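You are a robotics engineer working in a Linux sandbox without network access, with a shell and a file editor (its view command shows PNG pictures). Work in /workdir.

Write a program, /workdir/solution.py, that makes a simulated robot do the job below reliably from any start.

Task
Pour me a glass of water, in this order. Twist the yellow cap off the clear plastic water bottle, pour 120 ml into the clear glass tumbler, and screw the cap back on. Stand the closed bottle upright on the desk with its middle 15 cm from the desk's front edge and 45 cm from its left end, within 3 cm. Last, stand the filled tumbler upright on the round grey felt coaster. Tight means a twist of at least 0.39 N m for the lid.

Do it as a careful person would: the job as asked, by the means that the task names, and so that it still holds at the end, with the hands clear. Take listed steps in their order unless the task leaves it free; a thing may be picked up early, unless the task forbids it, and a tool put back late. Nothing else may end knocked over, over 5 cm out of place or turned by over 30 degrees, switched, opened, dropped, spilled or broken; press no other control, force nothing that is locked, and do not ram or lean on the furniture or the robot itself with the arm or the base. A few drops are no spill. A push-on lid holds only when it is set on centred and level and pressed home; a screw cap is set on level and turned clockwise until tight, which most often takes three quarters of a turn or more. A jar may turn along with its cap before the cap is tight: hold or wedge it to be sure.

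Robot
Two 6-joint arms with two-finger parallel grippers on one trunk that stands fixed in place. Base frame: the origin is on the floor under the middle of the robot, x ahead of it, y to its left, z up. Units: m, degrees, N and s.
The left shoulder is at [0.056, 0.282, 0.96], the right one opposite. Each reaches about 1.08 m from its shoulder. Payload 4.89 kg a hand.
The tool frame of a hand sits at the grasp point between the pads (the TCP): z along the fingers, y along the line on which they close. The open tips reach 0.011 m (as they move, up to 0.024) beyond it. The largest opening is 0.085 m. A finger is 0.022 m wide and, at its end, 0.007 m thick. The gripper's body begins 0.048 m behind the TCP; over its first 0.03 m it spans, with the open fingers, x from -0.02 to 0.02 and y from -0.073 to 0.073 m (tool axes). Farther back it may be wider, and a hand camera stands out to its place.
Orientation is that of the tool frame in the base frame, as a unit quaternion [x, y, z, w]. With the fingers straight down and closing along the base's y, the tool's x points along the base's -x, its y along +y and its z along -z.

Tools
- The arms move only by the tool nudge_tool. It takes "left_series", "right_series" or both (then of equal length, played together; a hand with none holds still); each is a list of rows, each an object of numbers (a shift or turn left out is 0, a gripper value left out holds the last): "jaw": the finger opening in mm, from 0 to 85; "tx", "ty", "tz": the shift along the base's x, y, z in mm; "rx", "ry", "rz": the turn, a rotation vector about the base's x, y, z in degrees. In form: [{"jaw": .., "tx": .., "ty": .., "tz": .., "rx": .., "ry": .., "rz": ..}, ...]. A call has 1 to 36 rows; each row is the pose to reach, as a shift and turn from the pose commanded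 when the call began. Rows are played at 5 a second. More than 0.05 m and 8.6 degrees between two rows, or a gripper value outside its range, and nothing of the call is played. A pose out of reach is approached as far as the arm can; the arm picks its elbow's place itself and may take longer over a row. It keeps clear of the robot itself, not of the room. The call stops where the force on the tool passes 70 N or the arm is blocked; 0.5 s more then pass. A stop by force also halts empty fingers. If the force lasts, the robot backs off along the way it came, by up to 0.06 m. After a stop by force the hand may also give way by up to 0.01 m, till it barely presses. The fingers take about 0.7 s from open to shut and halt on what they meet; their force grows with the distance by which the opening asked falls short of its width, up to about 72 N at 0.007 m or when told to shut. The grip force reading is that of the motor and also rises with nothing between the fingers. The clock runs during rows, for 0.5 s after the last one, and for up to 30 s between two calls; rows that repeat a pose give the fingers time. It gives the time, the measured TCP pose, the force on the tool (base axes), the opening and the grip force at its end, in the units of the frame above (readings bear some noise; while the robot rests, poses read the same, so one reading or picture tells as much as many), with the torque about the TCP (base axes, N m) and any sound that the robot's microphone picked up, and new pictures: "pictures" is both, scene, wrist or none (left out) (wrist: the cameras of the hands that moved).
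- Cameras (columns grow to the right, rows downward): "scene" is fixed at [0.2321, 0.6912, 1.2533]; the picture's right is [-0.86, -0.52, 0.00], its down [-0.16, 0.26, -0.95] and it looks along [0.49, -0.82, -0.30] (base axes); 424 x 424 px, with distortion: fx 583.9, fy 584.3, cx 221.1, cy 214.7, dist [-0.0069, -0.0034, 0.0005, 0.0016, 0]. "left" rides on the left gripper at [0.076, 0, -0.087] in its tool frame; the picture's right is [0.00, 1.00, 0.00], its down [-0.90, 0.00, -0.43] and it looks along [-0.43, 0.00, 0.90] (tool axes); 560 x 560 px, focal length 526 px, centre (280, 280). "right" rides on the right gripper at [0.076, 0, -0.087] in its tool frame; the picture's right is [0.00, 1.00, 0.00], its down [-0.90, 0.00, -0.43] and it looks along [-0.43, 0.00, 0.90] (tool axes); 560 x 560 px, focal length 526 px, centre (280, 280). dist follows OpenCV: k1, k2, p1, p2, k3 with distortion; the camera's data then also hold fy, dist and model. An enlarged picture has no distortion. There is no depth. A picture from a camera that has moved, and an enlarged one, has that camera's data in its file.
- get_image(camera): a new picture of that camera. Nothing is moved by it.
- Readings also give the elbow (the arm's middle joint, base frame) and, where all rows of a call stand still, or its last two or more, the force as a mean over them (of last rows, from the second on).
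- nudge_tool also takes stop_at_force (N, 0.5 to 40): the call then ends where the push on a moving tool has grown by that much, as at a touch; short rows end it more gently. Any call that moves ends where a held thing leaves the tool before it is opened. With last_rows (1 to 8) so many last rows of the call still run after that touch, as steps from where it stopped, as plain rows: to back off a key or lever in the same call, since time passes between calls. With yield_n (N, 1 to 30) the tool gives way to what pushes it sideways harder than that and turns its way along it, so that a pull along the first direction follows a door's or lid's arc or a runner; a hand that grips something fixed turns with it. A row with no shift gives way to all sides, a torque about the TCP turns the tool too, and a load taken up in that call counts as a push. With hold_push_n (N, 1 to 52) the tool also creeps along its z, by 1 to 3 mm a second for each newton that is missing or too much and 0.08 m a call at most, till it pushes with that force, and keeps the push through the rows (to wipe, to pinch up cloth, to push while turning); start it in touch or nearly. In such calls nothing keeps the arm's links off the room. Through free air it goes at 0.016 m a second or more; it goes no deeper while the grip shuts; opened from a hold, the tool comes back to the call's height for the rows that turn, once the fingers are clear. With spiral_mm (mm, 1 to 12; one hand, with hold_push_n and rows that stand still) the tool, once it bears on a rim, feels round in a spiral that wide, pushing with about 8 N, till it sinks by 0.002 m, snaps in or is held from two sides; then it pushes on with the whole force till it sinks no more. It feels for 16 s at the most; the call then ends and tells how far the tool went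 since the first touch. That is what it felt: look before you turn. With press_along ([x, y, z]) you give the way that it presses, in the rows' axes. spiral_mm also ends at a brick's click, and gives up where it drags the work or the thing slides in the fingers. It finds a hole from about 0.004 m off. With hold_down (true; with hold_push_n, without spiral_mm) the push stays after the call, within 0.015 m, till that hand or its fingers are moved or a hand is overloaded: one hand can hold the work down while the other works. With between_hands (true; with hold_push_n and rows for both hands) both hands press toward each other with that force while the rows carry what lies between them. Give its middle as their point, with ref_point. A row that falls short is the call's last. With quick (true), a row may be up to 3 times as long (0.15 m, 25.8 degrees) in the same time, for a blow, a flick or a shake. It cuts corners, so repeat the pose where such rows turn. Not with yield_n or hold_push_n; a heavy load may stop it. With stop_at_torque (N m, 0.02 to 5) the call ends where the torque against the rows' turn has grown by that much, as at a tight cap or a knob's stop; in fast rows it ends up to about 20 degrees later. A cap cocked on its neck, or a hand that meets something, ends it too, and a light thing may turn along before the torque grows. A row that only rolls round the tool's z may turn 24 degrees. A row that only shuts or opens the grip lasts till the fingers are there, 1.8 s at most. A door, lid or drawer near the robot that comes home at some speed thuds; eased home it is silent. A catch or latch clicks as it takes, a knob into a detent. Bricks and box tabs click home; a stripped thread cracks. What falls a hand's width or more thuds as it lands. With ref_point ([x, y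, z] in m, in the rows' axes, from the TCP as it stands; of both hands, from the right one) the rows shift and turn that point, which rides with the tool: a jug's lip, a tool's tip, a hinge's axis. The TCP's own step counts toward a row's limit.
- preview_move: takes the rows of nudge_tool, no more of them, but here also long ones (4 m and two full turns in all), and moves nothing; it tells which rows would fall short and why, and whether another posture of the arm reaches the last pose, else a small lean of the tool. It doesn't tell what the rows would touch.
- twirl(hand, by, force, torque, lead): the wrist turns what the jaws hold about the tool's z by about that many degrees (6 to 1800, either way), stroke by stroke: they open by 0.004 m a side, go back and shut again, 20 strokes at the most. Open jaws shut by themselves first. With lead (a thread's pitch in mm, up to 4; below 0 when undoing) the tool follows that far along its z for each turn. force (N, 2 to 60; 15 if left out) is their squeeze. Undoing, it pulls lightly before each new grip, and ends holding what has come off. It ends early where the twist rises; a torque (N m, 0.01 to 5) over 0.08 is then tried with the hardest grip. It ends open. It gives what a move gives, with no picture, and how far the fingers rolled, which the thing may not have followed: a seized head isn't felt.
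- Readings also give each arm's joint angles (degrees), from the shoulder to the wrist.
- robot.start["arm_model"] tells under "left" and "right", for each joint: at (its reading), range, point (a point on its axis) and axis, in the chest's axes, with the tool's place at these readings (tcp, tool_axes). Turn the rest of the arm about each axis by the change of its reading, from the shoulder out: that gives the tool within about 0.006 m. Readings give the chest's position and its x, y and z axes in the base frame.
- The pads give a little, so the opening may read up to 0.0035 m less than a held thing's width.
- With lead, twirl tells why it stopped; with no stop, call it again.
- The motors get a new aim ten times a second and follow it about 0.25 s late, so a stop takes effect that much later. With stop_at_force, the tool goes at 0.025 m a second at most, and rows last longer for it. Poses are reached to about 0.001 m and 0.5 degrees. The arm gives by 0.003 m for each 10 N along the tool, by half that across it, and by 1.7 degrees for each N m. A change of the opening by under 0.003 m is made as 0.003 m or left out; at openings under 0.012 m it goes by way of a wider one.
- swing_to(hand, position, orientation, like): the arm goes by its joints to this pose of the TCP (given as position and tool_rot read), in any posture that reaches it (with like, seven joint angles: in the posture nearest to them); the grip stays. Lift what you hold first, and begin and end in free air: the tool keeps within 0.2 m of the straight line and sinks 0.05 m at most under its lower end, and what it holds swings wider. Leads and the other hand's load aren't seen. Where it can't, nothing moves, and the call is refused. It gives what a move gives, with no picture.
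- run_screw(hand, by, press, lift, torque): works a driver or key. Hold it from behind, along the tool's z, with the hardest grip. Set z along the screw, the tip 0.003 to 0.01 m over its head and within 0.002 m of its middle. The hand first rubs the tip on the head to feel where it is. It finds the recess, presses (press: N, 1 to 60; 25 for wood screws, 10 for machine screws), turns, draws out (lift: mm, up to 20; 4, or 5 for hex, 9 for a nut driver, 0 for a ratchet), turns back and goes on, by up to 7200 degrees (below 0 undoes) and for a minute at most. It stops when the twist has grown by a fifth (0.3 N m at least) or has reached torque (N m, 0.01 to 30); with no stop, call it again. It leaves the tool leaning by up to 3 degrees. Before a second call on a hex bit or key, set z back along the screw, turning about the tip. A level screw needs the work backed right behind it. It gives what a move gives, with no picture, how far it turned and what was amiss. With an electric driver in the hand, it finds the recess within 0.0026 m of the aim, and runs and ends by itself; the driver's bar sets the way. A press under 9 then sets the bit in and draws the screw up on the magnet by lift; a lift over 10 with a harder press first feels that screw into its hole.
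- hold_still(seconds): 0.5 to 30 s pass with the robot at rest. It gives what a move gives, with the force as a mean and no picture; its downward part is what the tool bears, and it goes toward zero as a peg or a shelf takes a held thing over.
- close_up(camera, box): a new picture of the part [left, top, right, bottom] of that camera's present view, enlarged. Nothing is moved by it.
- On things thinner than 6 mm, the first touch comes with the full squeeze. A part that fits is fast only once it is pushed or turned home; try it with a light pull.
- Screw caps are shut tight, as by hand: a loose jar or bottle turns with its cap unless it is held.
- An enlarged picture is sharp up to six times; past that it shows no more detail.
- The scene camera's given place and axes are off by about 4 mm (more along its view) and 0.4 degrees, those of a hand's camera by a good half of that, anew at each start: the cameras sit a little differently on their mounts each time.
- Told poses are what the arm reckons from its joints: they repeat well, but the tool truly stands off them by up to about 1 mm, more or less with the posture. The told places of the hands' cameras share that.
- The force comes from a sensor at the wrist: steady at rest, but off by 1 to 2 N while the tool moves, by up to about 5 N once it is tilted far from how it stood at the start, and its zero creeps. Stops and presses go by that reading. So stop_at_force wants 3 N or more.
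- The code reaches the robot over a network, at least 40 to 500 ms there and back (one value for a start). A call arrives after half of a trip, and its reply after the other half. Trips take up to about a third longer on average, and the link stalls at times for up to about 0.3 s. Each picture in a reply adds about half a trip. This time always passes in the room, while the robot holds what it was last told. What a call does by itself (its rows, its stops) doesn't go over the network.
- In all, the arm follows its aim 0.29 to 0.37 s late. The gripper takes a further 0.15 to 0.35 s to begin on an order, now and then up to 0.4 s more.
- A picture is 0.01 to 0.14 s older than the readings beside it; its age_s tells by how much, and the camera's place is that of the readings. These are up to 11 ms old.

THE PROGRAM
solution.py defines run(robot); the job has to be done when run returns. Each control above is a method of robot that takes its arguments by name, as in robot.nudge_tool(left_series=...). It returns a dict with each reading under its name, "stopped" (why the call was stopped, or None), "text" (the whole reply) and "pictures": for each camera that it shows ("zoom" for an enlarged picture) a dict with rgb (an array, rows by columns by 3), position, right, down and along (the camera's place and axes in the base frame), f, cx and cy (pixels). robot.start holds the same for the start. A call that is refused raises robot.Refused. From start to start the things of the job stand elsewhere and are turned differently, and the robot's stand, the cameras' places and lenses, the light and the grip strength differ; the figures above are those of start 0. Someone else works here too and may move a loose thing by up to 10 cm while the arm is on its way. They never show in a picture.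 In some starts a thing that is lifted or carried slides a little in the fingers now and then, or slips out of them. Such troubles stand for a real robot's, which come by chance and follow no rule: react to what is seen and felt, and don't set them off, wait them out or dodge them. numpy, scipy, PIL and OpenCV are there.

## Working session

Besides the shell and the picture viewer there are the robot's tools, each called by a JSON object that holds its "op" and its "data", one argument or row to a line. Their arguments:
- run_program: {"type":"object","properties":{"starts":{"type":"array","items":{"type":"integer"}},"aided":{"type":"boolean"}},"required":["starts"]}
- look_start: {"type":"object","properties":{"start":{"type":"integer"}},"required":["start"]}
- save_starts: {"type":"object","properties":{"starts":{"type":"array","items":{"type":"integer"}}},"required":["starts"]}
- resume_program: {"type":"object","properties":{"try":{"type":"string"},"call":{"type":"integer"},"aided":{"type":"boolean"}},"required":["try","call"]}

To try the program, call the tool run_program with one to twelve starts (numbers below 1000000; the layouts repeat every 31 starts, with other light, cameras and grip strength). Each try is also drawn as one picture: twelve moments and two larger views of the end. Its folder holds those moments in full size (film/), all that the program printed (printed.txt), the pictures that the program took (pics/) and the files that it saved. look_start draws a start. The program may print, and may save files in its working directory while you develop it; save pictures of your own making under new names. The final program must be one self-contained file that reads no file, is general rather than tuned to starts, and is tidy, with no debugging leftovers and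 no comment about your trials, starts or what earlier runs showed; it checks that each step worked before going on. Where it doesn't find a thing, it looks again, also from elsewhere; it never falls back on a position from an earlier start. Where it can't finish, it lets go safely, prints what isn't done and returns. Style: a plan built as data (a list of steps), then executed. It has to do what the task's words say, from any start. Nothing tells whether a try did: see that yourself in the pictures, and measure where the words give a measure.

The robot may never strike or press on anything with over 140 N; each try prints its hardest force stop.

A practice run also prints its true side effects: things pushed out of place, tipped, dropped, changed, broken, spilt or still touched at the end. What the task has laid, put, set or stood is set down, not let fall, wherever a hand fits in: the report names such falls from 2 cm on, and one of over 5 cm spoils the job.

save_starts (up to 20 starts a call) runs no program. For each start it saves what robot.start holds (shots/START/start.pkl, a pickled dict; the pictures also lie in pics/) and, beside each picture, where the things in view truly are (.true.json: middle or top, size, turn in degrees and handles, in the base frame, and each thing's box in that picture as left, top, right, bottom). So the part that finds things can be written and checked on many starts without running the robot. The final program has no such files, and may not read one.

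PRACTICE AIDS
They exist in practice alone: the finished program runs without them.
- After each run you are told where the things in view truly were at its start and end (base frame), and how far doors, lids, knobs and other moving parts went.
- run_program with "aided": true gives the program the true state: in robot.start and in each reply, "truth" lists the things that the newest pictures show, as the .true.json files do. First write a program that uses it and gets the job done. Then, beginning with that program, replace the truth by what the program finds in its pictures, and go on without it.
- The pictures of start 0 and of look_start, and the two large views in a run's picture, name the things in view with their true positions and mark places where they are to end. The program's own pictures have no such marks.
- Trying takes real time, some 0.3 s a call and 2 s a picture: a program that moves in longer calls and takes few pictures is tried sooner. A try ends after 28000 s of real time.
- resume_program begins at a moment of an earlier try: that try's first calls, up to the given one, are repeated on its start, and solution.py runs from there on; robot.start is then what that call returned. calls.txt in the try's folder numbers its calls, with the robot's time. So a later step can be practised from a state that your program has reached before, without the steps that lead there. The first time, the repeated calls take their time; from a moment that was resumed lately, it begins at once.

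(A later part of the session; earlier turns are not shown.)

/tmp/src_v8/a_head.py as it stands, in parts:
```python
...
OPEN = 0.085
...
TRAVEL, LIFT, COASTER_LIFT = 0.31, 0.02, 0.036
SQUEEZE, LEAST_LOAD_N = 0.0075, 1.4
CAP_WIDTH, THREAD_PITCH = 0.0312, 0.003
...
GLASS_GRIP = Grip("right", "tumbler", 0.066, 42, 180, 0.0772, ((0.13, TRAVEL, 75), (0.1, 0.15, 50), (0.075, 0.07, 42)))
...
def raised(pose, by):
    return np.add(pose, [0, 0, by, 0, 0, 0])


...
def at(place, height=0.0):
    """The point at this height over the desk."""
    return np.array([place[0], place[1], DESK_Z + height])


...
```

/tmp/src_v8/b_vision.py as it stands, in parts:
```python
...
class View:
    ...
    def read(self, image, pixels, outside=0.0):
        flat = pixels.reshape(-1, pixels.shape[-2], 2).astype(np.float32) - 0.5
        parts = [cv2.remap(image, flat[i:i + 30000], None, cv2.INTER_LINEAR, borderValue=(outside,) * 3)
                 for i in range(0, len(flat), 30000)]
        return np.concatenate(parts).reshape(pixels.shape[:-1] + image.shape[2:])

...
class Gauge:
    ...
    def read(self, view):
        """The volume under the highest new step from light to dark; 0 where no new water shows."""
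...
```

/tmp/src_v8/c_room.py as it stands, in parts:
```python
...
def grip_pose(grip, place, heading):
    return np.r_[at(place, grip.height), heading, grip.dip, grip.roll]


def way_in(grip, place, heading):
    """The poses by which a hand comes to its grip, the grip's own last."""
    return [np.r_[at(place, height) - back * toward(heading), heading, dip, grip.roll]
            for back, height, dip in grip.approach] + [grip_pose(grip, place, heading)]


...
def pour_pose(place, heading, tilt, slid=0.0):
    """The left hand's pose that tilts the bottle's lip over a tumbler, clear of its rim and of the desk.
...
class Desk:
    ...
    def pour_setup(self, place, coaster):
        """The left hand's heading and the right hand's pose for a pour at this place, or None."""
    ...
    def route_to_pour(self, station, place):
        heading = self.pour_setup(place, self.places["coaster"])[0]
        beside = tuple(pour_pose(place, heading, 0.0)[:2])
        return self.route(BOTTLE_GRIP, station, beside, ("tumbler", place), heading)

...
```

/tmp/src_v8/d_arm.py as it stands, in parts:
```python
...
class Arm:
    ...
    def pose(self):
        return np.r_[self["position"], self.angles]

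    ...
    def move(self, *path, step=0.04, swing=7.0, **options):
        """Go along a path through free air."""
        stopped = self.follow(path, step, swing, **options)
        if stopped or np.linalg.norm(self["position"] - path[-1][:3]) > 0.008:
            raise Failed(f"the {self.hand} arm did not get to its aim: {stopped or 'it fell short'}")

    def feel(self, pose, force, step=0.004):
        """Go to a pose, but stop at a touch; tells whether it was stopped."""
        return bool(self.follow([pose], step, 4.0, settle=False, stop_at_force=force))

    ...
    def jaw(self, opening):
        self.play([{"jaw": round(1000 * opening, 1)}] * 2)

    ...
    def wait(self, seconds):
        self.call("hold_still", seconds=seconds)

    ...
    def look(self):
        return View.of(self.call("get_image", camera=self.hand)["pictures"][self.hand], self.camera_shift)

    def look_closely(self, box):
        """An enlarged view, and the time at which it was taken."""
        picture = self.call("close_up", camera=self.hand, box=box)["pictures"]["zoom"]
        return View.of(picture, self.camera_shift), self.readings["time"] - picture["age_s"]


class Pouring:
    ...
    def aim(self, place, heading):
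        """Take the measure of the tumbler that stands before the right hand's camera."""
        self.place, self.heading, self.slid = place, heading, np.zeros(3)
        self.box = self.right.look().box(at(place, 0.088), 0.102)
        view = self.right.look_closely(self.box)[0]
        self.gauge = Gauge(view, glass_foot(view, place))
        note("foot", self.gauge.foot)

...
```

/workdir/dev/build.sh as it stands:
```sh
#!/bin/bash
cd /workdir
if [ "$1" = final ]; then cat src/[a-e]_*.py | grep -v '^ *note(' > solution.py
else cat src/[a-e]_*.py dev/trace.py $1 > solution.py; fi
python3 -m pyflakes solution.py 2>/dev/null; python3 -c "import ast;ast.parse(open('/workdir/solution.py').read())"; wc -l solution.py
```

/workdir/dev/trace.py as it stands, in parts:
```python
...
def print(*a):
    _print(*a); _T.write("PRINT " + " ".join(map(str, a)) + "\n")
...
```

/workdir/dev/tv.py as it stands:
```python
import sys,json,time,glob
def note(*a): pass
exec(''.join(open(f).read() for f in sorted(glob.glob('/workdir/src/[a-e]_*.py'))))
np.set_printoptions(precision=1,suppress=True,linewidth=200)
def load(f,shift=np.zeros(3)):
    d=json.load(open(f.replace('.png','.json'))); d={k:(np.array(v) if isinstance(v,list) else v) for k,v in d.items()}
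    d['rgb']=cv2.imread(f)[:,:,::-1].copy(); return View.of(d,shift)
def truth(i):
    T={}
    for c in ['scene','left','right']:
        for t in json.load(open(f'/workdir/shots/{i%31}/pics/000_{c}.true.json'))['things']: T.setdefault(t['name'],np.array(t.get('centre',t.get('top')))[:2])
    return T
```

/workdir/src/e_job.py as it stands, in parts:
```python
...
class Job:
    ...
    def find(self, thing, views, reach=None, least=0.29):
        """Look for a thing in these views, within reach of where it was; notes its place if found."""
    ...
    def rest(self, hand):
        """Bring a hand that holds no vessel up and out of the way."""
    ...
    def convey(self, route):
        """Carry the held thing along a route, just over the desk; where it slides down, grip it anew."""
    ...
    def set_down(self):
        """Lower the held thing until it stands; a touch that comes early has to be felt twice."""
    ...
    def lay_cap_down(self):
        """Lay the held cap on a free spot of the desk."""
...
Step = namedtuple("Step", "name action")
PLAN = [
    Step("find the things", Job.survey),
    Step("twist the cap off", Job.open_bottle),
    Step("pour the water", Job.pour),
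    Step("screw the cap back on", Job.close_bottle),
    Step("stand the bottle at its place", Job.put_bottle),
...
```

```bash
cd /workdir/dev; ls -lt --time-style=full-iso | awk '{print $7,$9}' | sed -n 36,62p; for f in t13.py t14.py t15.py t16.py; do echo "--- $f"; cat $f | cut -c1-220; done; ls -ld --time-style=full-iso ../runs/013_start0 ../runs/014_start12; ls ../runs/013_start0/pics | tail -5
```

```text
14:44:37.919462145 t22.py
14:44:23.396277471 t21b.py
14:43:34.808528855 t21.py
14:43:07.872274286 t20.py
13:56:17.124155733 t18.py
13:55:59.296154981 t17.py
13:12:31.208044976 t16.py
13:12:27.199432649 dump.py
13:11:44.496330815 t15.py
12:26:55.552047883 ed.py
12:22:14.305612440 t14.py
12:22:14.304276280 sum.sh
11:55:39.507850463 t13.py
11:33:23.298910563 calib.py
11:28:33.825480045 t11.py
11:28:06.999466628 t12.py
11:27:31.684298658 t10.py
11:24:54.720126029 capslide.py
10:54:13.631584921 weigh.py
10:52:44.400500678 lv.py
10:17:39.870901332 build.sh
10:17:39.868578510 trace.py
10:15:31.400460933 p3.py
10:14:51.019776060 p2.py
10:13:50.271592785 tv.py
10:10:13.339583635 t9b.py
10:09:41.367415590 t9.py
--- t13.py
from lv import *
rows=[]
for run in ('013_start0','013_start6','013_start8'):
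    V,foot,fs=pourset(run); v=V[-1]
    tr=open(f'/workdir/runs/{run}/trace.txt').read()
    rw=np.array([[float(x) for x in m.split()] for m in re.findall(r'# rw (.*)',tr)])
    i0=np.flatnonzero(rw[:,2]>rw[1:4,2].mean()+0.03)[0] if run!='013_start0' else 9
    pre=rw[1:i0]; post=rw[-5:]
    A=np.r_[np.c_[pre[:,0],np.ones(len(pre)),np.zeros(len(pre))],np.c_[post[:,0],np.ones(5),np.ones(5)]]
    sol=np.linalg.lstsq(A,np.r_[pre[:,2],post[:,2]],rcond=None)[0]
    print(run,'drift',sol[0],'ml',sol[2]/9.81e-3)
    strips=[]
    for far in (1,0):
        P=wall(v,foot,far,55,-0.0015*far)
        U=v.read(v.brightness(0.8),v.project(P))
        prof=np.median(U,1); d=np.convolve(prof,np.r_[-np.ones(4),0,np.ones(4)]/4,'same')
        pk=[k for k in range(5,len(d)-5) if abs(d[k])==np.abs(d[k-4:k+5]).max() and abs(d[k])>0.04]
        print(' far' if far else ' near',[(round(H[k]*1000,1),round(float(d[k]),2),round(float(Gauge.volume(H[k])))) for k in pk])
        im=np.clip((U[::-1]-U.min())/(np.ptp(U))*255,0,255).astype(np.uint8)
        strips.append(cv2.resize(im,(300,600)))
    rows.append(np.hstack(strips))
cv2.imwrite('/workdir/pics/m1.png',np.hstack(rows))
--- t14.py
from lv import *
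rows=[]
for run in sys.argv[1:]:
    V,foot,fs=pourset(run); print(run, foot*1000)
    col=[]
    for v in (V[-2],V[-1]):
      strips=[]
      for far in (1,0):
        P=wall(v,foot,far,55,-0.0015*far)
        U=v.read(v.brightness(0.8),v.project(P))-V[0].read(V[0].brightness(0.8),V[0].project(P))
        prof=np.median(U,1); d=np.convolve(prof,np.r_[-np.ones(4),0,np.ones(4)]/4,'same')
        pk=[k for k in range(5,len(d)-5) if abs(d[k])==np.abs(d[k-4:k+5]).max() and abs(d[k])>0.035]
        print(' far' if far else ' near',[(round(float(H[k])*1000,1),round(float(d[k]),2),round(float(Gauge.volume(H[k])))) for k in pk])
        im=np.clip((U[::-1]+0.15)/0.8*255,0,255).astype(np.uint8)
        strips.append(cv2.resize(im,(220,450)))
      col.append(np.hstack(strips))
    rows.append(np.vstack(col))
cv2.imwrite('/workdir/pics/m1.png',np.hstack(rows))
--- t15.py
from t10 import *
def half(view,points,area,w):
    found=[]; middle=points.mean(0)
    for outline in yellow_patches(view):
        low,high=outline.min(0),outline.max(0)
        if low.min()<2 or high.max()>len(view.rgb)-2: continue
        ray=view.ray((low+high)/2)
        start=view.position+ray*2*CAP_R*view.f/max(high[0]-low[0],1.0)-middle
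        if abs(start[2]-DESK_Z)>0.08: continue
        start[2]=DESK_Z
        bare=bearing(view.project(start)-view.project(start+middle))
        foot,misfit=fit_outline(view,outline,lambda p:points+p,start,np.array([0,0,3000.]),(bare-w,bare+w))
        if area[0]<foot[0]<area[1] and area[2]<foot[1]<area[3] and misfit<0.0011 and abs(foot[2]-DESK_Z)<0.008: found.append((misfit,foot))
    return min(found,key=lambda i:i[0]) if found else None
res={w:[] for w in (180,110,95)}
for run in sorted(glob.glob('/workdir/runs/01[1245]_*')):
    run=run.split('/')[-1]; pend={w:[] for w in res}
    for f,cam,st in walk(run):
        if cam=='right' and 'zoom' not in f and abs(st['r'][2]-1.035)<0.002 and st['rw']<0.034:
            v=load(f,st['shift']['right']); t=st['water bottle']; area=(t[0]-.03,t[0]+.03,t[1]-.03,t[1]+.03)
            for w in res:
                r=half(v,band(RING_LOW,RING_TOP),area,w)
                pend[w].append(np.r_[r[1][:2]-t[:2],r[0]]*1000 if r else np.full(3,np.nan))
                if len(pend[w])==2: a,b=pend[w]; res[w].append(np.r_[(a+b)[:2]/2,np.linalg.norm((a-b)[:2]),max(a[2],b[2])]); pend[w]=[]
np.set_printoptions(precision=2)
for w,r in res.items():
    r=np.array(r); print(w,len(r),'fail',np.isnan(r[:,0]).sum(),'mean',np.nanmean(r,0),'sd',np.nanstd(r,0),'max',np.nanmax(np.abs(r),0))
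--- t16.py
from t10 import *
for run in sys.argv[1:]:
    out=[]; opened=False
    for f,cam,st in walk(run):
        if 'zoom' in f: opened=True; continue
        if opened and 'water bottle' in st:
            v=load(f,st['shift'][cam]); t=st['water bottle']; p=find_bottle([v],(0.6,1.2,-0.62,0.55),False)
            vis=np.abs(v.project(at(t,0.2))-280).max()<260
            if vis or p is not None: out.append(f"{f.split('/')[-1][:5]}:{'-' if p is None else np.round(apart(p,t)*1000,1)}")
    print(run,' '.join(out))
drwxr-xr-x 4 agent agent 4096 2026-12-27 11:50:08.875836517 +0000 ../runs/013_start0
drwxr-xr-x 4 agent agent 4096 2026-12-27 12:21:16.419915287 +0000 ../runs/014_start12
155_right.png
156_zoom.json
156_zoom.png
157_zoom.json
157_zoom.png
```

```bash
cd /workdir/dev; cat lv.py; python3 t13.py
```

```text
from tv import *
import re
def pourset(run):
    tr=open(f'/workdir/runs/{run}/trace.txt').read()
    vec=lambda s:np.array([float(x) for x in s.split()])
    shift=vec(re.findall(r'# shift right \((.*?)\)',tr)[-1]); foot=vec(re.findall(r'# foot \((.*?)\)',tr)[0])
    fs=sorted(glob.glob(f'/workdir/runs/{run}/pics/*_zoom.png'))
    return [load(f,shift) for f in fs],foot,fs
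H=np.arange(-0.005,0.055,0.0002)
def wall(v,foot,far,span=55,dr=0):
    b=bearing(foot-v.position)+(0 if far else 180)
    return foot+(GLASS_FLOOR_R+dr+GLASS_FLARE*H)[:,None,None]*circle(60,b-span,b+span)[0]+(GLASS_FLOOR+H)[:,None,None]*UP
if __name__=='__main__':
    rows=[]
    for run in sys.argv[1:]:
        V,foot,fs=pourset(run); print(run,foot*1000,len(V))
        strips=[]
        for far in (1,0):
            P=wall(V[0],foot,far,55,-0.0015*far)
            U=[v.read(v.brightness(0.8),v.project(P)) for v in V]
            D=np.array([np.median(u-U[1],1) for u in U[7:]]); D-=np.median(D[:,-25:],1)[:,None]*far
            im=np.clip(60+D.T[::-1]*450,0,255).astype(np.uint8)
            im=cv2.resize(im,(im.shape[1]*22,450),interpolation=cv2.INTER_NEAREST)
            im=cv2.copyMakeBorder(im,0,4,0,max(0,900-im.shape[1]),cv2.BORDER_CONSTANT,value=0)[:,:900]
            im=cv2.cvtColor(im,cv2.COLOR_GRAY2BGR)
            for ml in (0,40,80,120,160):
                h=np.interp(ml,Gauge.volume(H),H); y=int(450-(h+0.005)/0.06*450); im[y,::6]=(0,0,255)
            strips.append(im)
        rows.append(np.hstack(strips))
    cv2.imwrite('/workdir/pics/m1.png',np.vstack(rows))
013_start0 drift -0.003517293386592732 ml 142.80974872441877
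 far [(np.float64(43.6), 0.07, 158), (np.float64(45.6), 0.06, 166), (np.float64(50.6), 0.17, 186)]
 near [(np.float64(-0.0), -0.37, 0), (np.float64(43.2), -0.09, 157), (np.float64(44.4), 0.13, 162)]
013_start6 drift -0.0013840367497143806 ml 130.16017136278768
 far [(np.float64(35.8), 0.08, 128), (np.float64(37.8), 0.13, 136), (np.float64(49.8), -0.07, 183), (np.float64(51.6), 0.14, 190)]
 near [(np.float64(0.4), -0.48, 1), (np.float64(35.0), -0.08, 125), (np.float64(36.4), 0.14, 131)]
013_start8 drift -0.0006552229667866867 ml 113.60542524489387
 far [(np.float64(32.6), 0.07, 116), (np.float64(35.0), 0.09, 125), (np.float64(49.8), -0.05, 183), (np.float64(51.6), 0.08, 190)]
 near [(np.float64(-0.0), -0.41, 0), (np.float64(29.0), 0.04, 103), (np.float64(32.0), -0.07, 114), (np.float64(33.4), 0.14, 119)]
```

```bash
cd /workdir; cat > dev/calib2.py <<'EOF'

_note = note
def note(*a):
    if a[0] != "edge": _note(*a)
def _calib(job):
    L, R, P = job.left, job.right, job.desk.places
    job.lay_cap_down()
    station, place = P["bottle"], P["tumbler"]
    heading, watch = job.desk.pour_setup(place, P["coaster"])
    route = job.desk.route_to_pour(station, place)
    R.jaw(CAP_WIDTH)
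    R.move(np.r_[at(watch, TRAVEL), watch[3:]]); R.move(watch)
    job.find("tumbler", [R.look()], 0.03)
    p = job.pouring; p.aim(P["tumbler"], heading)
    job.rest("right")
    R.jaw(OPEN)
    for k in range(3):
        R.move(way_in(GLASS_GRIP, P["tumbler"], 25)[k]); job.find("tumbler", [R.look()], 0.03)
    place = P["tumbler"]
    R.feel(grip_pose(GLASS_GRIP, place, 25), 6.0, 0.005)
    R.jaw(GLASS_GRIP.width - SQUEEZE)
    R.move(raised(R.pose, 0.006))
    job.convey(route)
    L.move(pour_pose(place, heading, 0.0))
    def tip(tilt, swing):
        now = L.pose[5]
        L.move(*[raised(pour_pose(place, heading, v), 0.005) for v in np.linspace(now, tilt, int(abs(tilt - now) / (swing - 0.1)) + 2)[1:]], swing=swing, settle=False)
    def weigh(t):
        L.wait(t); w = -R["mean force"][2]; note("rw", L.readings["time"], L.pose[5], w); return w
    tip(60, 4.0)
    for _ in range(6): w0 = weigh(3)
    tilt, last = 68, 0
    while tilt < 100:
        tip(tilt, 3.0); w = weigh(0.5) - w0
        if w > 0.93: break
        tilt += 2.2 if w < 0.1 else 1.5 if w - last < 0.2 else 0.3
        last = w
    tip(60, 7.0)
    for _ in range(7): weigh(3)
    tip(0, 4.0); job.convey(route[::-1]); job.set_down()
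    R.feel(raised(R.pose, -0.009), 3.0, 0.003); R.jaw(OPEN)
    R.move(*way_in(GLASS_GRIP, place, 25)[-2::-1]); job.rest("right")
    R.jaw(CAP_WIDTH)
    R.move(np.r_[at(watch, TRAVEL), watch[3:]]); R.move(watch)
    job.find("tumbler", [R.look()], 0.03)
    blank = p.gauge.blank
    p.aim(P["tumbler"], heading); p.gauge.blank = blank
    print("gauge", p.gauge.read(R.look_closely(p.box)[0]), p.gauge.read(R.look_closely(p.box)[0]))
PLAN[2:] = [Step("calib", _calib)]
def succeeds(job, step, _s=succeeds):
    if not _s(job, step): raise SystemExit
    return True
EOF
dev/build.sh dev/calib2.py
```

```text
1532 solution.py
```

{"op": "run_program", "data": {
  "starts": [0,6,8,4,7,12,22,26]
}}

```text
start 0: the program ran to its end; ended at 250 s after 127 calls; force stops 0; side effects: water bottle is still touched; picture: runs/033_start0/film.png
truly, at the start (base frame, m): water bottle middle [0.716, 0.21, 0.856], turned -105.0 degrees; tumbler middle [0.838, -0.045, 0.796], turned 95.0 degrees; desk front strip top [0.81, -0.55, 0.75], turned -90.0 degrees; grey felt coaster middle [0.885, -0.181, 0.752], turned 83.0 degrees; lid middle [0.716, 0.21, 0.96], turned -105.0 degrees
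truly, at the end (base frame, m): water bottle middle [0.73, 0.061, 0.857], turned -115.0 degrees; tumbler middle [0.838, -0.045, 0.796], turned 96.0 degrees; grey felt coaster middle [0.885, -0.181, 0.752], turned 83.0 degrees; lid middle [0.734, -0.299, 0.756], turned 25.0 degrees; mobile phone middle [1.083, -0.227, 0.758], turned -92.0 degrees; pen middle [1.06, 0.11, 0.755], turned -10.0 degrees; control key middle [1.11, -0.311, 0.778], slid to -0.0 (shut 0.0, open 0.004); remote battery cover middle [1.118, -0.133, 0.754], slid to 0.0 (shut 0.0, open 0.05); remote timer button middle [1.127, -0.147, 0.772], slid to -0.0 (shut 0.0, open 0.002); menu key middle [1.11, -0.334, 0.778], slid to -0.0 (shut 0.0, open 0.004); alt key middle [1.11, -0.358, 0.778], slid to -0.0 (shut 0.0, open 0.004); remote sleep button middle [1.134, -0.129, 0.772], slid to -0.0 (shut 0.0, open 0.002); wooden wrist rest middle [1.043, -0.45, 0.762], turned -90.0 degrees; shift key middle [1.129, -0.32, 0.78], slid to -0.0 (shut 0.0, open 0.004); remote swing button middle [1.146, -0.154, 0.772], slid to -0.0 (shut 0.0, open 0.002); z key middle [1.129, -0.351, 0.78], slid to -0.0 (shut 0.0, open 0.004)
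truly, parts that move: remote battery cover slides from 0 (shut) to 50 (open) mm: 0 at the start, 0 to 0 on the way, 0 at the end; remote sleep button slides from 0 (shut) to 2 (open) mm: -0 at the start, -0 to -0 on the way, -0 at the end; control key slides from 0 (shut) to 4 (open) mm: -0 at the start, -0 to -0 on the way, -0 at the end; menu key slides from 0 (shut) to 4 (open) mm: -0 at the start, -0 to -0 on the way, -0 at the end; alt key slides from 0 (shut) to 4 (open) mm: -0 at the start, -0 to -0 on the way, -0 at the end; shift key slides from 0 (shut) to 4 (open) mm: -0 at the start, -0 to -0 on the way, -0 at the end; space bar slides from 0 (shut) to 4 (open) mm: -0 at the start, -0 to -0 on the way, -0 at the end; z key slides from 0 (shut) to 4 (open) mm: -0 at the start, -0 to -0 on the way, -0 at the end
gauge 108.07492078152744 108.61061864068263
Done.

start 6: the program ran to its end; ended at 263 s after 133 calls; force stops 0; side effects: water bottle is still touched; picture: runs/033_start6/film.png
truly, at the start (base frame, m): water bottle middle [0.865, 0.095, 0.856], turned -91.0 degrees; tumbler middle [0.787, -0.071, 0.796], turned 111.0 degrees; grey felt coaster middle [0.677, -0.178, 0.752], turned -7.0 degrees; lid middle [0.865, 0.095, 0.96], turned -91.0 degrees
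truly, at the end (base frame, m): water bottle middle [0.723, 0.061, 0.857], turned -97.0 degrees; tumbler middle [0.787, -0.07, 0.796], turned 112.0 degrees; grey felt coaster middle [0.677, -0.178, 0.752], turned -7.0 degrees; lid middle [0.689, -0.302, 0.756], turned 45.0 degrees; pen middle [1.01, 0.11, 0.755], turned -10.0 degrees; mobile phone middle [1.033, -0.226, 0.758], turned -91.0 degrees; teaspoon middle [1.03, 0.27, 0.757], turned -78.0 degrees; remote timer button middle [1.077, -0.147, 0.772], slid to -0.0 (shut 0.0, open 0.002); remote battery cover middle [1.068, -0.133, 0.754], slid to 0.0 (shut 0.0, open 0.05); remote sleep button middle [1.084, -0.129, 0.772], slid to -0.0 (shut 0.0, open 0.002); remote swing button middle [1.096, -0.154, 0.772], slid to -0.0 (shut 0.0, open 0.002); remote fan button middle [1.103, -0.136, 0.772], slid to -0.0 (shut 0.0, open 0.002); remote minus button middle [1.114, -0.161, 0.772], slid to -0.0 (shut 0.0, open 0.002); air conditioner remote middle [1.116, -0.152, 0.762], turned -111.0 degrees; remote plus button middle [1.121, -0.143, 0.772], slid to -0.0 (shut 0.0, open 0.002); remote mode button middle [1.133, -0.168, 0.772], slid to -0.0 (shut 0.0, open 0.002)
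truly, parts that move: remote sleep button slides from 0 (shut) to 2 (open) mm: -0 at the start, -0 to -0 on the way, -0 at the end; remote timer button slides from 0 (shut) to 2 (open) mm: -0 at the start, -0 to -0 on the way, -0 at the end; remote fan button slides from 0 (shut) to 2 (open) mm: -0 at the start, -0 to -0 on the way, -0 at the end; remote swing button slides from 0 (shut) to 2 (open) mm: -0 at the start, -0 to -0 on the way, -0 at the end; remote plus button slides from 0 (shut) to 2 (open) mm: -0 at the start, -0 to -0 on the way, -0 at the end; remote battery cover slides from 0 (shut) to 50 (open) mm: 0 at the start, 0 to 0 on the way, 0 at the end; remote minus button slides from 0 (shut) to 2 (open) mm: -0 at the start, -0 to -0 on the way, -0 at the end; backtick key slides from 0 (shut) to 4 (open) mm: -0 at the start, -0 to -0 on the way, -0 at the end
gauge 113.55395169263319 113.31799439105858
Done.

start 8: the program ran to its end; ended at 274 s after 136 calls; force stops 0; side effects: water bottle is still touched; picture: runs/033_start8/film.png
truly, at the start (base frame, m): water bottle middle [0.907, 0.213, 0.856], turned 100.0 degrees; tumbler middle [0.832, -0.148, 0.796], turned 42.0 degrees; grey felt coaster middle [0.861, -0.297, 0.752], turned 113.0 degrees; lid middle [0.907, 0.213, 0.96], turned 100.0 degrees
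truly, at the end (base frame, m): water bottle middle [0.775, -0.019, 0.857], turned 77.0 degrees; tumbler middle [0.833, -0.147, 0.796], turned 42.0 degrees; grey felt coaster middle [0.861, -0.297, 0.752], turned 113.0 degrees; lid middle [0.738, -0.299, 0.756], turned -133.0 degrees; pen middle [1.06, 0.01, 0.755], turned -10.0 degrees; mobile phone middle [1.083, -0.327, 0.758], turned -92.0 degrees; teaspoon middle [1.08, 0.17, 0.757], turned -78.0 degrees; remote battery cover middle [1.118, -0.233, 0.754], slid to 0.0 (shut 0.0, open 0.05); remote timer button middle [1.127, -0.247, 0.772], slid to -0.0 (shut 0.0, open 0.002); remote sleep button middle [1.134, -0.229, 0.772], slid to -0.0 (shut 0.0, open 0.002); remote swing button middle [1.146, -0.254, 0.772], slid to -0.0 (shut 0.0, open 0.002); remote fan button middle [1.153, -0.236, 0.772], slid to -0.0 (shut 0.0, open 0.002); remote minus button middle [1.164, -0.261, 0.772], slid to -0.0 (shut 0.0, open 0.002); air conditioner remote middle [1.166, -0.252, 0.762], turned -111.0 degrees; remote plus button middle [1.171, -0.243, 0.772], slid to -0.0 (shut 0.0, open 0.002); remote mode button middle [1.183, -0.269, 0.772], slid to -0.0 (shut 0.0, open 0.002)
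truly, parts that move: remote sleep button slides from 0 (shut) to 2 (open) mm: -0 at the start, -0 to -0 on the way, -0 at the end; remote timer button slides from 0 (shut) to 2 (open) mm: -0 at the start, -0 to -0 on the way, -0 at the end; remote fan button slides from 0 (shut) to 2 (open) mm: -0 at the start, -0 to -0 on the way, -0 at the end; remote swing button slides from 0 (shut) to 2 (open) mm: -0 at the start, -0 to -0 on the way, -0 at the end; remote battery cover slides from 0 (shut) to 50 (open) mm: 0 at the start, 0 to 0 on the way, 0 at the end; remote minus button slides from 0 (shut) to 2 (open) mm: -0 at the start, -0 to -0 on the way, -0 at the end; remote plus button slides from 0 (shut) to 2 (open) mm: -0 at the start, -0 to -0 on the way, -0 at the end; remote mode button slides from 0 (shut) to 2 (open) mm: -0 at the start, -0 to -0 on the way, -0 at the end
gauge 108.8040546047232 108.7576590173316
Done.

start 4: the program ran to its end; ended at 325 s after 163 calls; force stops 0; side effects: spilled 23 ml or g; water bottle is still touched; something was spilt; picture: runs/033_start4/film.png
truly, at the start (base frame, m): water bottle middle [0.943, -0.068, 0.856], turned -126.0 degrees; tumbler middle [0.855, -0.221, 0.796], turned 103.0 degrees; desk front strip top [0.76, -0.65, 0.75], turned -90.0 degrees; grey felt coaster middle [0.733, -0.345, 0.752], turned 84.0 degrees
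truly, at the end (base frame, m): water bottle middle [0.756, -0.06, 0.857], turned -132.0 degrees; tumbler middle [0.793, -0.179, 0.796], turned 105.0 degrees; desk front strip top [0.76, -0.65, 0.75], turned -90.0 degrees; grey felt coaster middle [0.733, -0.345, 0.752], turned 84.0 degrees; lid middle [0.686, -0.22, 0.756], turned 30.0 degrees; phone charging plug middle [0.913, -0.359, 0.753], turned -98.0 degrees; pen middle [1.01, 0.01, 0.755], turned -10.0 degrees; mobile phone middle [1.033, -0.326, 0.758], turned -91.0 degrees; control key middle [1.06, -0.41, 0.778], slid to -0.0 (shut 0.0, open 0.004); teaspoon middle [1.03, 0.17, 0.757], turned -78.0 degrees; menu key middle [1.06, -0.434, 0.778], slid to -0.0 (shut 0.0, open 0.004); wooden wrist rest middle [0.994, -0.55, 0.762], turned -90.0 degrees; remote battery cover middle [1.068, -0.233, 0.754], slid to 0.0 (shut 0.0, open 0.05); alt key middle [1.06, -0.458, 0.778], slid to -0.0 (shut 0.0, open 0.004); remote sleep button middle [1.084, -0.229, 0.772], slid to -0.0 (shut 0.0, open 0.002); shift key middle [1.079, -0.42, 0.78], slid to -0.0 (shut 0.0, open 0.004)
truly, parts that move: remote battery cover slides from 0 (shut) to 50 (open) mm: 0 at the start, 0 to 0 on the way, 0 at the end; remote timer button slides from 0 (shut) to 2 (open) mm: -0 at the start, -0 to -0 on the way, -0 at the end; remote sleep button slides from 0 (shut) to 2 (open) mm: -0 at the start, -0 to -0 on the way, -0 at the end; remote swing button slides from 0 (shut) to 2 (open) mm: -0 at the start, -0 to -0 on the way, -0 at the end; control key slides from 0 (shut) to 4 (open) mm: -0 at the start, -0 to -0 on the way, -0 at the end; remote fan button slides from 0 (shut) to 2 (open) mm: -0 at the start, -0 to -0 on the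 way, -0 at the end; menu key slides from 0 (shut) to 4 (open) mm: -0 at the start, -0 to -0 on the way, -0 at the end; remote minus button slides from 0 (shut) to 2 (open) mm: -0 at the start, -0 to -0 on the way, -0 at the end
The bottle has slid in the fingers; gripping it anew.
gauge 0.0 0.0
Done.

start 7: the program ran to its end; ended at 353 s after 152 calls; force stops 0; side effects: water bottle is still touched; picture: runs/033_start7/film.png
truly, at the start (base frame, m): water bottle middle [0.79, 0.343, 0.856], turned 85.0 degrees; tumbler middle [0.941, -0.11, 0.796], turned -166.0 degrees; grey felt coaster middle [0.79, -0.126, 0.752], turned -179.0 degrees; lid middle [0.79, 0.343, 0.96], turned 85.0 degrees
truly, at the end (base frame, m): water bottle middle [0.74, 0.058, 0.857], turned 55.0 degrees; tumbler middle [0.879, -0.058, 0.796], turned -162.0 degrees; grey felt coaster middle [0.79, -0.126, 0.752], turned -179.0 degrees; lid middle [0.736, -0.3, 0.756], turned -155.0 degrees; mobile phone middle [1.083, -0.226, 0.758], turned -91.0 degrees; remote timer button middle [1.127, -0.147, 0.772], slid to -0.0 (shut 0.0, open 0.002); remote battery cover middle [1.118, -0.133, 0.754], slid to 0.0 (shut 0.0, open 0.05); remote sleep button middle [1.134, -0.129, 0.772], slid to -0.0 (shut 0.0, open 0.002); remote swing button middle [1.146, -0.154, 0.772], slid to -0.0 (shut 0.0, open 0.002); pen middle [1.06, 0.11, 0.755], turned -10.0 degrees; remote fan button middle [1.153, -0.136, 0.772], slid to -0.0 (shut 0.0, open 0.002); remote minus button middle [1.164, -0.161, 0.772], slid to -0.0 (shut 0.0, open 0.002); air conditioner remote middle [1.166, -0.152, 0.762], turned -111.0 degrees; remote plus button middle [1.171, -0.143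, 0.772], slid to -0.0 (shut 0.0, open 0.002); remote power button middle [1.189, -0.153, 0.772], slid to -0.0 (shut 0.0, open 0.002); teaspoon middle [1.08, 0.27, 0.757], turned -78.0 degrees
truly, parts that move: remote timer button slides from 0 (shut) to 2 (open) mm: -0 at the start, -0 to -0 on the way, -0 at the end; remote sleep button slides from 0 (shut) to 2 (open) mm: -0 at the start, -0 to -0 on the way, -0 at the end; control key slides from 0 (shut) to 4 (open) mm: -0 at the start, -0 to -0 on the way, -0 at the end; remote swing button slides from 0 (shut) to 2 (open) mm: -0 at the start, -0 to -0 on the way, -0 at the end; remote fan button slides from 0 (shut) to 2 (open) mm: -0 at the start, -0 to -0 on the way, -0 at the end; menu key slides from 0 (shut) to 4 (open) mm: -0 at the start, -0 to -0 on the way, -0 at the end; remote battery cover slides from 0 (shut) to 50 (open) mm: 0 at the start, 0 to 0 on the way, 0 at the end; remote minus button slides from 0 (shut) to 2 (open) mm: -0 at the start, -0 to -0 on the way, -0 at the end
The bottle has slid in the fingers; gripping it anew.
gauge 109.88252144994605 109.76837092409774
Done.

start 12: the program ran to its end; ended at 285 s after 145 calls; force stops 0; side effects: water bottle is still touched; picture: runs/033_start12/film.png
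truly, at the start (base frame, m): water bottle middle [0.843, 0.052, 0.856], turned 52.0 degrees; tumbler middle [0.932, -0.227, 0.796], turned 51.0 degrees; grey felt coaster middle [0.788, -0.384, 0.752], turned 26.0 degrees; lid middle [0.843, 0.052, 0.96], turned 52.0 degrees
truly, at the end (base frame, m): water bottle middle [0.804, -0.061, 0.857], turned 43.0 degrees; tumbler middle [0.841, -0.179, 0.796], turned 55.0 degrees; grey felt coaster middle [0.788, -0.384, 0.752], turned 26.0 degrees; lid middle [0.734, -0.261, 0.756], turned -161.0 degrees; phone charging plug middle [0.963, -0.359, 0.753], turned -98.0 degrees; pen middle [1.06, 0.01, 0.755], turned -10.0 degrees; mobile phone middle [1.083, -0.327, 0.758], turned -92.0 degrees; control key middle [1.11, -0.411, 0.778], slid to -0.0 (shut 0.0, open 0.004); teaspoon middle [1.08, 0.17, 0.757], turned -78.0 degrees; wooden wrist rest middle [1.043, -0.55, 0.762], turned -90.0 degrees; remote battery cover middle [1.118, -0.233, 0.754], slid to 0.0 (shut 0.0, open 0.05); remote sleep button middle [1.134, -0.229, 0.772], slid to -0.0 (shut 0.0, open 0.002); shift key middle [1.129, -0.42, 0.78], slid to -0.0 (shut 0.0, open 0.004); remote timer button middle [1.127, -0.247, 0.772], slid to -0.0 (shut 0.0, open 0.002); caps lock key middle [1.148, -0.415, 0.781], slid to -0.0 (shut 0.0, open 0.004); remote fan button middle [1.153, -0.236, 0.772], slid to -0.0 (shut 0.0, open 0.002)
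truly, parts that move: remote timer button slides from 0 (shut) to 2 (open) mm: -0 at the start, -0 to -0 on the way, -0 at the end; remote sleep button slides from 0 (shut) to 2 (open) mm: -0 at the start, -0 to -0 on the way, -0 at the end; control key slides from 0 (shut) to 4 (open) mm: -0 at the start, -0 to -0 on the way, -0 at the end; remote swing button slides from 0 (shut) to 2 (open) mm: -0 at the start, -0 to -0 on the way, -0 at the end; remote battery cover slides from 0 (shut) to 50 (open) mm: 0 at the start, 0 to 0 on the way, 0 at the end; remote fan button slides from 0 (shut) to 2 (open) mm: -0 at the start, -0 to -0 on the way, -0 at the end; remote minus button slides from 0 (shut) to 2 (open) mm: -0 at the start, -0 to -0 on the way, -0 at the end; menu key slides from 0 (shut) to 4 (open) mm: -0 at the start, -0 to -0 on the way, -0 at the end
gauge 115.9181807149479 115.89617866923795
Done.

start 22: the program ran to its end; ended at 315 s after 148 calls; force stops 0; side effects: water bottle is still touched; picture: runs/033_start22/film.png
truly, at the start (base frame, m): water bottle middle [0.673, 0.186, 0.856], turned 172.0 degrees; tumbler middle [0.88, -0.093, 0.796], turned -56.0 degrees; grey felt coaster middle [0.71, -0.081, 0.752], turned 166.0 degrees; lid middle [0.673, 0.186, 0.96], turned 171.0 degrees
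truly, at the end (base frame, m): water bottle middle [0.72, 0.02, 0.857], turned 163.0 degrees; tumbler middle [0.796, -0.141, 0.796], turned -57.0 degrees; grey felt coaster middle [0.71, -0.081, 0.752], turned 166.0 degrees; lid middle [0.685, -0.3, 0.756], turned -54.0 degrees; pen middle [1.01, 0.06, 0.755], turned -10.0 degrees; mobile phone middle [1.033, -0.276, 0.758], turned -91.0 degrees; teaspoon middle [1.03, 0.22, 0.757], turned -78.0 degrees; shift key middle [1.079, -0.37, 0.78], slid to -0.0 (shut 0.0, open 0.004); remote timer button middle [1.077, -0.197, 0.772], slid to -0.0 (shut 0.0, open 0.002); remote battery cover middle [1.068, -0.183, 0.754], slid to 0.0 (shut 0.0, open 0.05); caps lock key middle [1.098, -0.365, 0.781], slid to -0.0 (shut 0.0, open 0.004); remote sleep button middle [1.084, -0.179, 0.772], slid to -0.0 (shut 0.0, open 0.002); remote swing button middle [1.096, -0.204, 0.772], slid to -0.0 (shut 0.0, open 0.002); tab key middle [1.117, -0.363, 0.783], slid to -0.0 (shut 0.0, open 0.004); remote fan button middle [1.103, -0.186, 0.772], slid to -0.0 (shut 0.0, open 0.002); q key middle [1.117, -0.387, 0.783], slid to -0.0 (shut 0.0, open 0.004)
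truly, parts that move: remote timer button slides from 0 (shut) to 2 (open) mm: -0 at the start, -0 to -0 on the way, -0 at the end; remote sleep button slides from 0 (shut) to 2 (open) mm: -0 at the start, -0 to -0 on the way, -0 at the end; remote swing button slides from 0 (shut) to 2 (open) mm: -0 at the start, -0 to -0 on the way, -0 at the end; remote battery cover slides from 0 (shut) to 50 (open) mm: 0 at the start, 0 to 0 on the way, 0 at the end; remote fan button slides from 0 (shut) to 2 (open) mm: -0 at the start, -0 to -0 on the way, -0 at the end; remote minus button slides from 0 (shut) to 2 (open) mm: -0 at the start, -0 to -0 on the way, -0 at the end; remote plus button slides from 0 (shut) to 2 (open) mm: -0 at the start, -0 to -0 on the way, -0 at the end; remote power button slides from 0 (shut) to 2 (open) mm: -0 at the start, -0 to -0 on the way, -0 at the end
gauge 117.23905579337462 117.51187658400944
Done.

start 26: the program ran to its end; ended at 286 s after 146 calls; force stops 0; side effects: water bottle is still touched; picture: runs/033_start26/film.png
truly, at the start (base frame, m): water bottle middle [0.924, 0.234, 0.856], turned -156.0 degrees; tumbler middle [0.874, 0.018, 0.796], turned 90.0 degrees; desk front strip top [0.76, -0.6, 0.75], turned -90.0 degrees; grey felt coaster middle [0.756, -0.183, 0.752], turned 4.0 degrees; lid middle [0.924, 0.234, 0.96], turned -156.0 degrees
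truly, at the end (base frame, m): water bottle middle [0.721, 0.021, 0.857], turned -175.0 degrees; tumbler middle [0.829, -0.098, 0.796], turned 84.0 degrees; desk front strip top [0.76, -0.6, 0.75], turned -90.0 degrees; grey felt coaster middle [0.756, -0.183, 0.752], turned 4.0 degrees; lid middle [0.688, -0.3, 0.756], turned -30.0 degrees; mobile phone middle [1.033, -0.276, 0.758], turned -91.0 degrees; pen middle [1.01, 0.06, 0.755], turned -10.0 degrees; remote timer button middle [1.077, -0.197, 0.772], slid to -0.0 (shut 0.0, open 0.002); remote battery cover middle [1.068, -0.183, 0.754], slid to 0.0 (shut 0.0, open 0.05); remote sleep button middle [1.084, -0.179, 0.772], slid to -0.0 (shut 0.0, open 0.002); remote swing button middle [1.096, -0.204, 0.772], slid to -0.0 (shut 0.0, open 0.002); remote fan button middle [1.103, -0.186, 0.772], slid to -0.0 (shut 0.0, open 0.002); air conditioner remote middle [1.116, -0.202, 0.762], turned -111.0 degrees; remote plus button middle [1.121, -0.193, 0.772], slid to -0.0 (shut 0.0, open 0.002); teaspoon middle [1.03, 0.22, 0.757], turned -78.0 degrees; escape key middle [1.158, -0.358, 0.786], slid to -0.0 (shut 0.0, open 0.004)
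truly, parts that move: remote battery cover slides from 0 (shut) to 50 (open) mm: 0 at the start, 0 to 0 on the way, 0 at the end; control key slides from 0 (shut) to 4 (open) mm: -0 at the start, -0 to -0 on the way, -0 at the end; shift key slides from 0 (shut) to 4 (open) mm: -0 at the start, -0 to -0 on the way, -0 at the end; menu key slides from 0 (shut) to 4 (open) mm: -0 at the start, -0 to -0 on the way, -0 at the end; caps lock key slides from 0 (shut) to 4 (open) mm: -0 at the start, -0 to -0 on the way, -0 at the end; alt key slides from 0 (shut) to 4 (open) mm: -0 at the start, -0 to -0 on the way, -0 at the end; space bar slides from 0 (shut) to 4 (open) mm: -0 at the start, -0 to -0 on the way, -0 at the end; tab key slides from 0 (shut) to 4 (open) mm: -0 at the start, -0 to -0 on the way, -0 at the end
gauge 102.07527532402652 102.09952589881084
Done.
```

```bash
cd /workdir; cat > dev/t42.py <<'EOF'
import re,glob,numpy as np,cv2
for d in sorted(glob.glob('/workdir/runs/033_*')):
    tr=open(d+'/trace.txt').read()
    rw=np.array([[float(x) for x in m.split()] for m in re.findall(r'# rw (.*)',tr)])
    g=np.mean([float(x) for x in re.findall(r'PRINT gauge (.*)',tr)[0].split()])
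    base=rw[5,2]; i0=np.flatnonzero((rw[:,2]>base+0.05)&(np.arange(len(rw))>5))
    i0=i0[0]-1 if len(i0) else len(rw)-7
    pre=rw[1:i0]; post=rw[-6:]
    A=np.r_[np.c_[pre[:,0],np.ones(len(pre)),np.zeros(len(pre))],np.c_[post[:,0],np.ones(6),np.ones(6)]]
    sol=np.linalg.lstsq(A,np.r_[pre[:,2],post[:,2]],rcond=None)[0]
    print(d[-7:],'gauge %.1f'%g,'fit %.1f'%(sol[2]/9.81e-3),'plain %.1f'%((post[:2,2].mean()-pre[-3:,2].mean())/9.81e-3),'drift %.4f'%sol[0],'gap',round(post[0,0]-pre[-1,0]))
    print('   ',' '.join('%.2f'%x for x in rw[:,2]))
EOF
python3 dev/t42.py; grep -n -E "slid|load|rw|PRINT|set down" runs/033_start4/trace.txt | cut -c1-120 | head -30
```

```text
_start0 gauge 108.3 fit 110.9 plain 99.6 drift -0.0042 gap 22
    4.36 4.31 4.31 4.29 4.24 4.20 4.20 4.21 4.21 4.28 4.42 4.56 4.70 4.89 5.14 5.23 5.19 5.17 5.16 5.16 5.17 5.17
start12 gauge 115.9 fit 115.9 plain 119.6 drift 0.0010 gap 29
    2.13 2.16 2.17 2.19 2.20 2.18 2.21 2.22 2.27 2.31 2.30 2.38 2.55 2.72 2.93 3.11 3.32 3.37 3.36 3.38 3.38 3.35 3.38 3.36
start22 gauge 117.4 fit 100.5 plain 104.5 drift 0.0007 gap 26
    2.84 2.86 2.96 2.93 2.96 2.97 2.96 2.93 2.94 2.95 2.90 2.93 3.03 3.27 3.45 3.66 3.85 3.95 4.00 3.98 3.93 3.93 3.94 3.99 3.95
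start26 gauge 102.1 fit 109.3 plain 109.9 drift 0.0008 gap 21
    3.69 3.71 3.69 3.70 3.72 3.70 3.72 3.69 3.69 3.71 3.69 3.71 3.89 4.11 4.31 4.52 4.68 4.76 4.77 4.78 4.80 4.83 4.83 4.83
_start4 gauge 0.0 fit 63.5 plain 93.8 drift 0.0059 gap 48
    -1.11 -1.07 -1.05 -1.02 -1.01 -1.02 -0.97 -1.00 -0.94 -0.94 -0.95 -0.99 -0.94 -0.93 -0.82 -0.68 -0.58 -0.54 -0.45 -0.37 -0.35 -0.27 -0.25 -0.18 -0.10 -0.08 -0.08 -0.00 -0.00 -0.00 0.05
_start6 gauge 113.4 fit 92.8 plain 88.3 drift -0.0011 gap 21
    2.00 2.02 2.02 2.04 2.00 2.01 2.01 1.98 2.00 2.00 1.98 1.94 2.03 2.22 2.44 2.75 2.88 3.02 2.82 2.84 2.84 2.86 2.87 2.88 2.89
_start7 gauge 109.8 fit 126.2 plain 113.1 drift -0.0035 gap 24
    2.79 2.78 2.78 2.76 2.73 2.74 2.72 2.71 2.69 2.66 2.66 2.66 2.63 2.76 3.06 3.33 3.46 3.68 3.77 3.75 3.77 3.79 3.79 3.78 3.77
_start8 gauge 108.8 fit 117.5 plain 110.1 drift -0.0022 gap 22
    1.98 1.98 2.00 1.98 1.96 1.94 1.90 1.92 1.96 1.90 1.87 1.93 1.96 2.16 2.31 2.58 2.77 2.94 3.00 2.97 2.99 2.98 3.01 3.02 3.00
39:   # load 2.9000
41:   # set down 0.0008
60:   # load 5.0000
62:   # set down 0.0003
89:   # cap slid -0.0007
127:   # load 3.8000
131:   # rw 199.1000 60.0000 -1.1100
133:   # rw 202.8000 60.0000 -1.0700
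135:   # rw 206.5000 60.0000 -1.0500
137:   # rw 210.2000 60.0000 -1.0200
139:   # rw 213.9000 60.0000 -1.0100
141:   # rw 217.6000 60.0000 -1.0200
144:   # rw 220.2000 68.0000 -0.9700
147:   # rw 222.5000 70.2000 -1.0000
150:   # rw 224.7000 72.4000 -0.9400
153:   # rw 227.0000 74.6000 -0.9400
156:   # rw 229.2000 76.8000 -0.9500
159:   # rw 231.4000 79.0000 -0.9900
162:   # rw 233.7000 81.2000 -0.9400
165:   # rw 235.9000 83.4000 -0.9300
168:   # rw 238.2000 85.6000 -0.8200
171:   # rw 240.4000 87.1000 -0.6800
174:   # rw 242.7000 88.6000 -0.5800
177:   # rw 244.9000 90.1000 -0.5400
180:   # rw 247.2000 91.6000 -0.4500
183:   # rw 249.4000 93.1000 -0.3700
186:   # rw 251.7000 94.6000 -0.3500
189:   # rw 253.9000 96.1000 -0.2700
192:   # rw 256.1000 97.6000 -0.2500
195:   # rw 258.4000 99.1000 -0.1800
```

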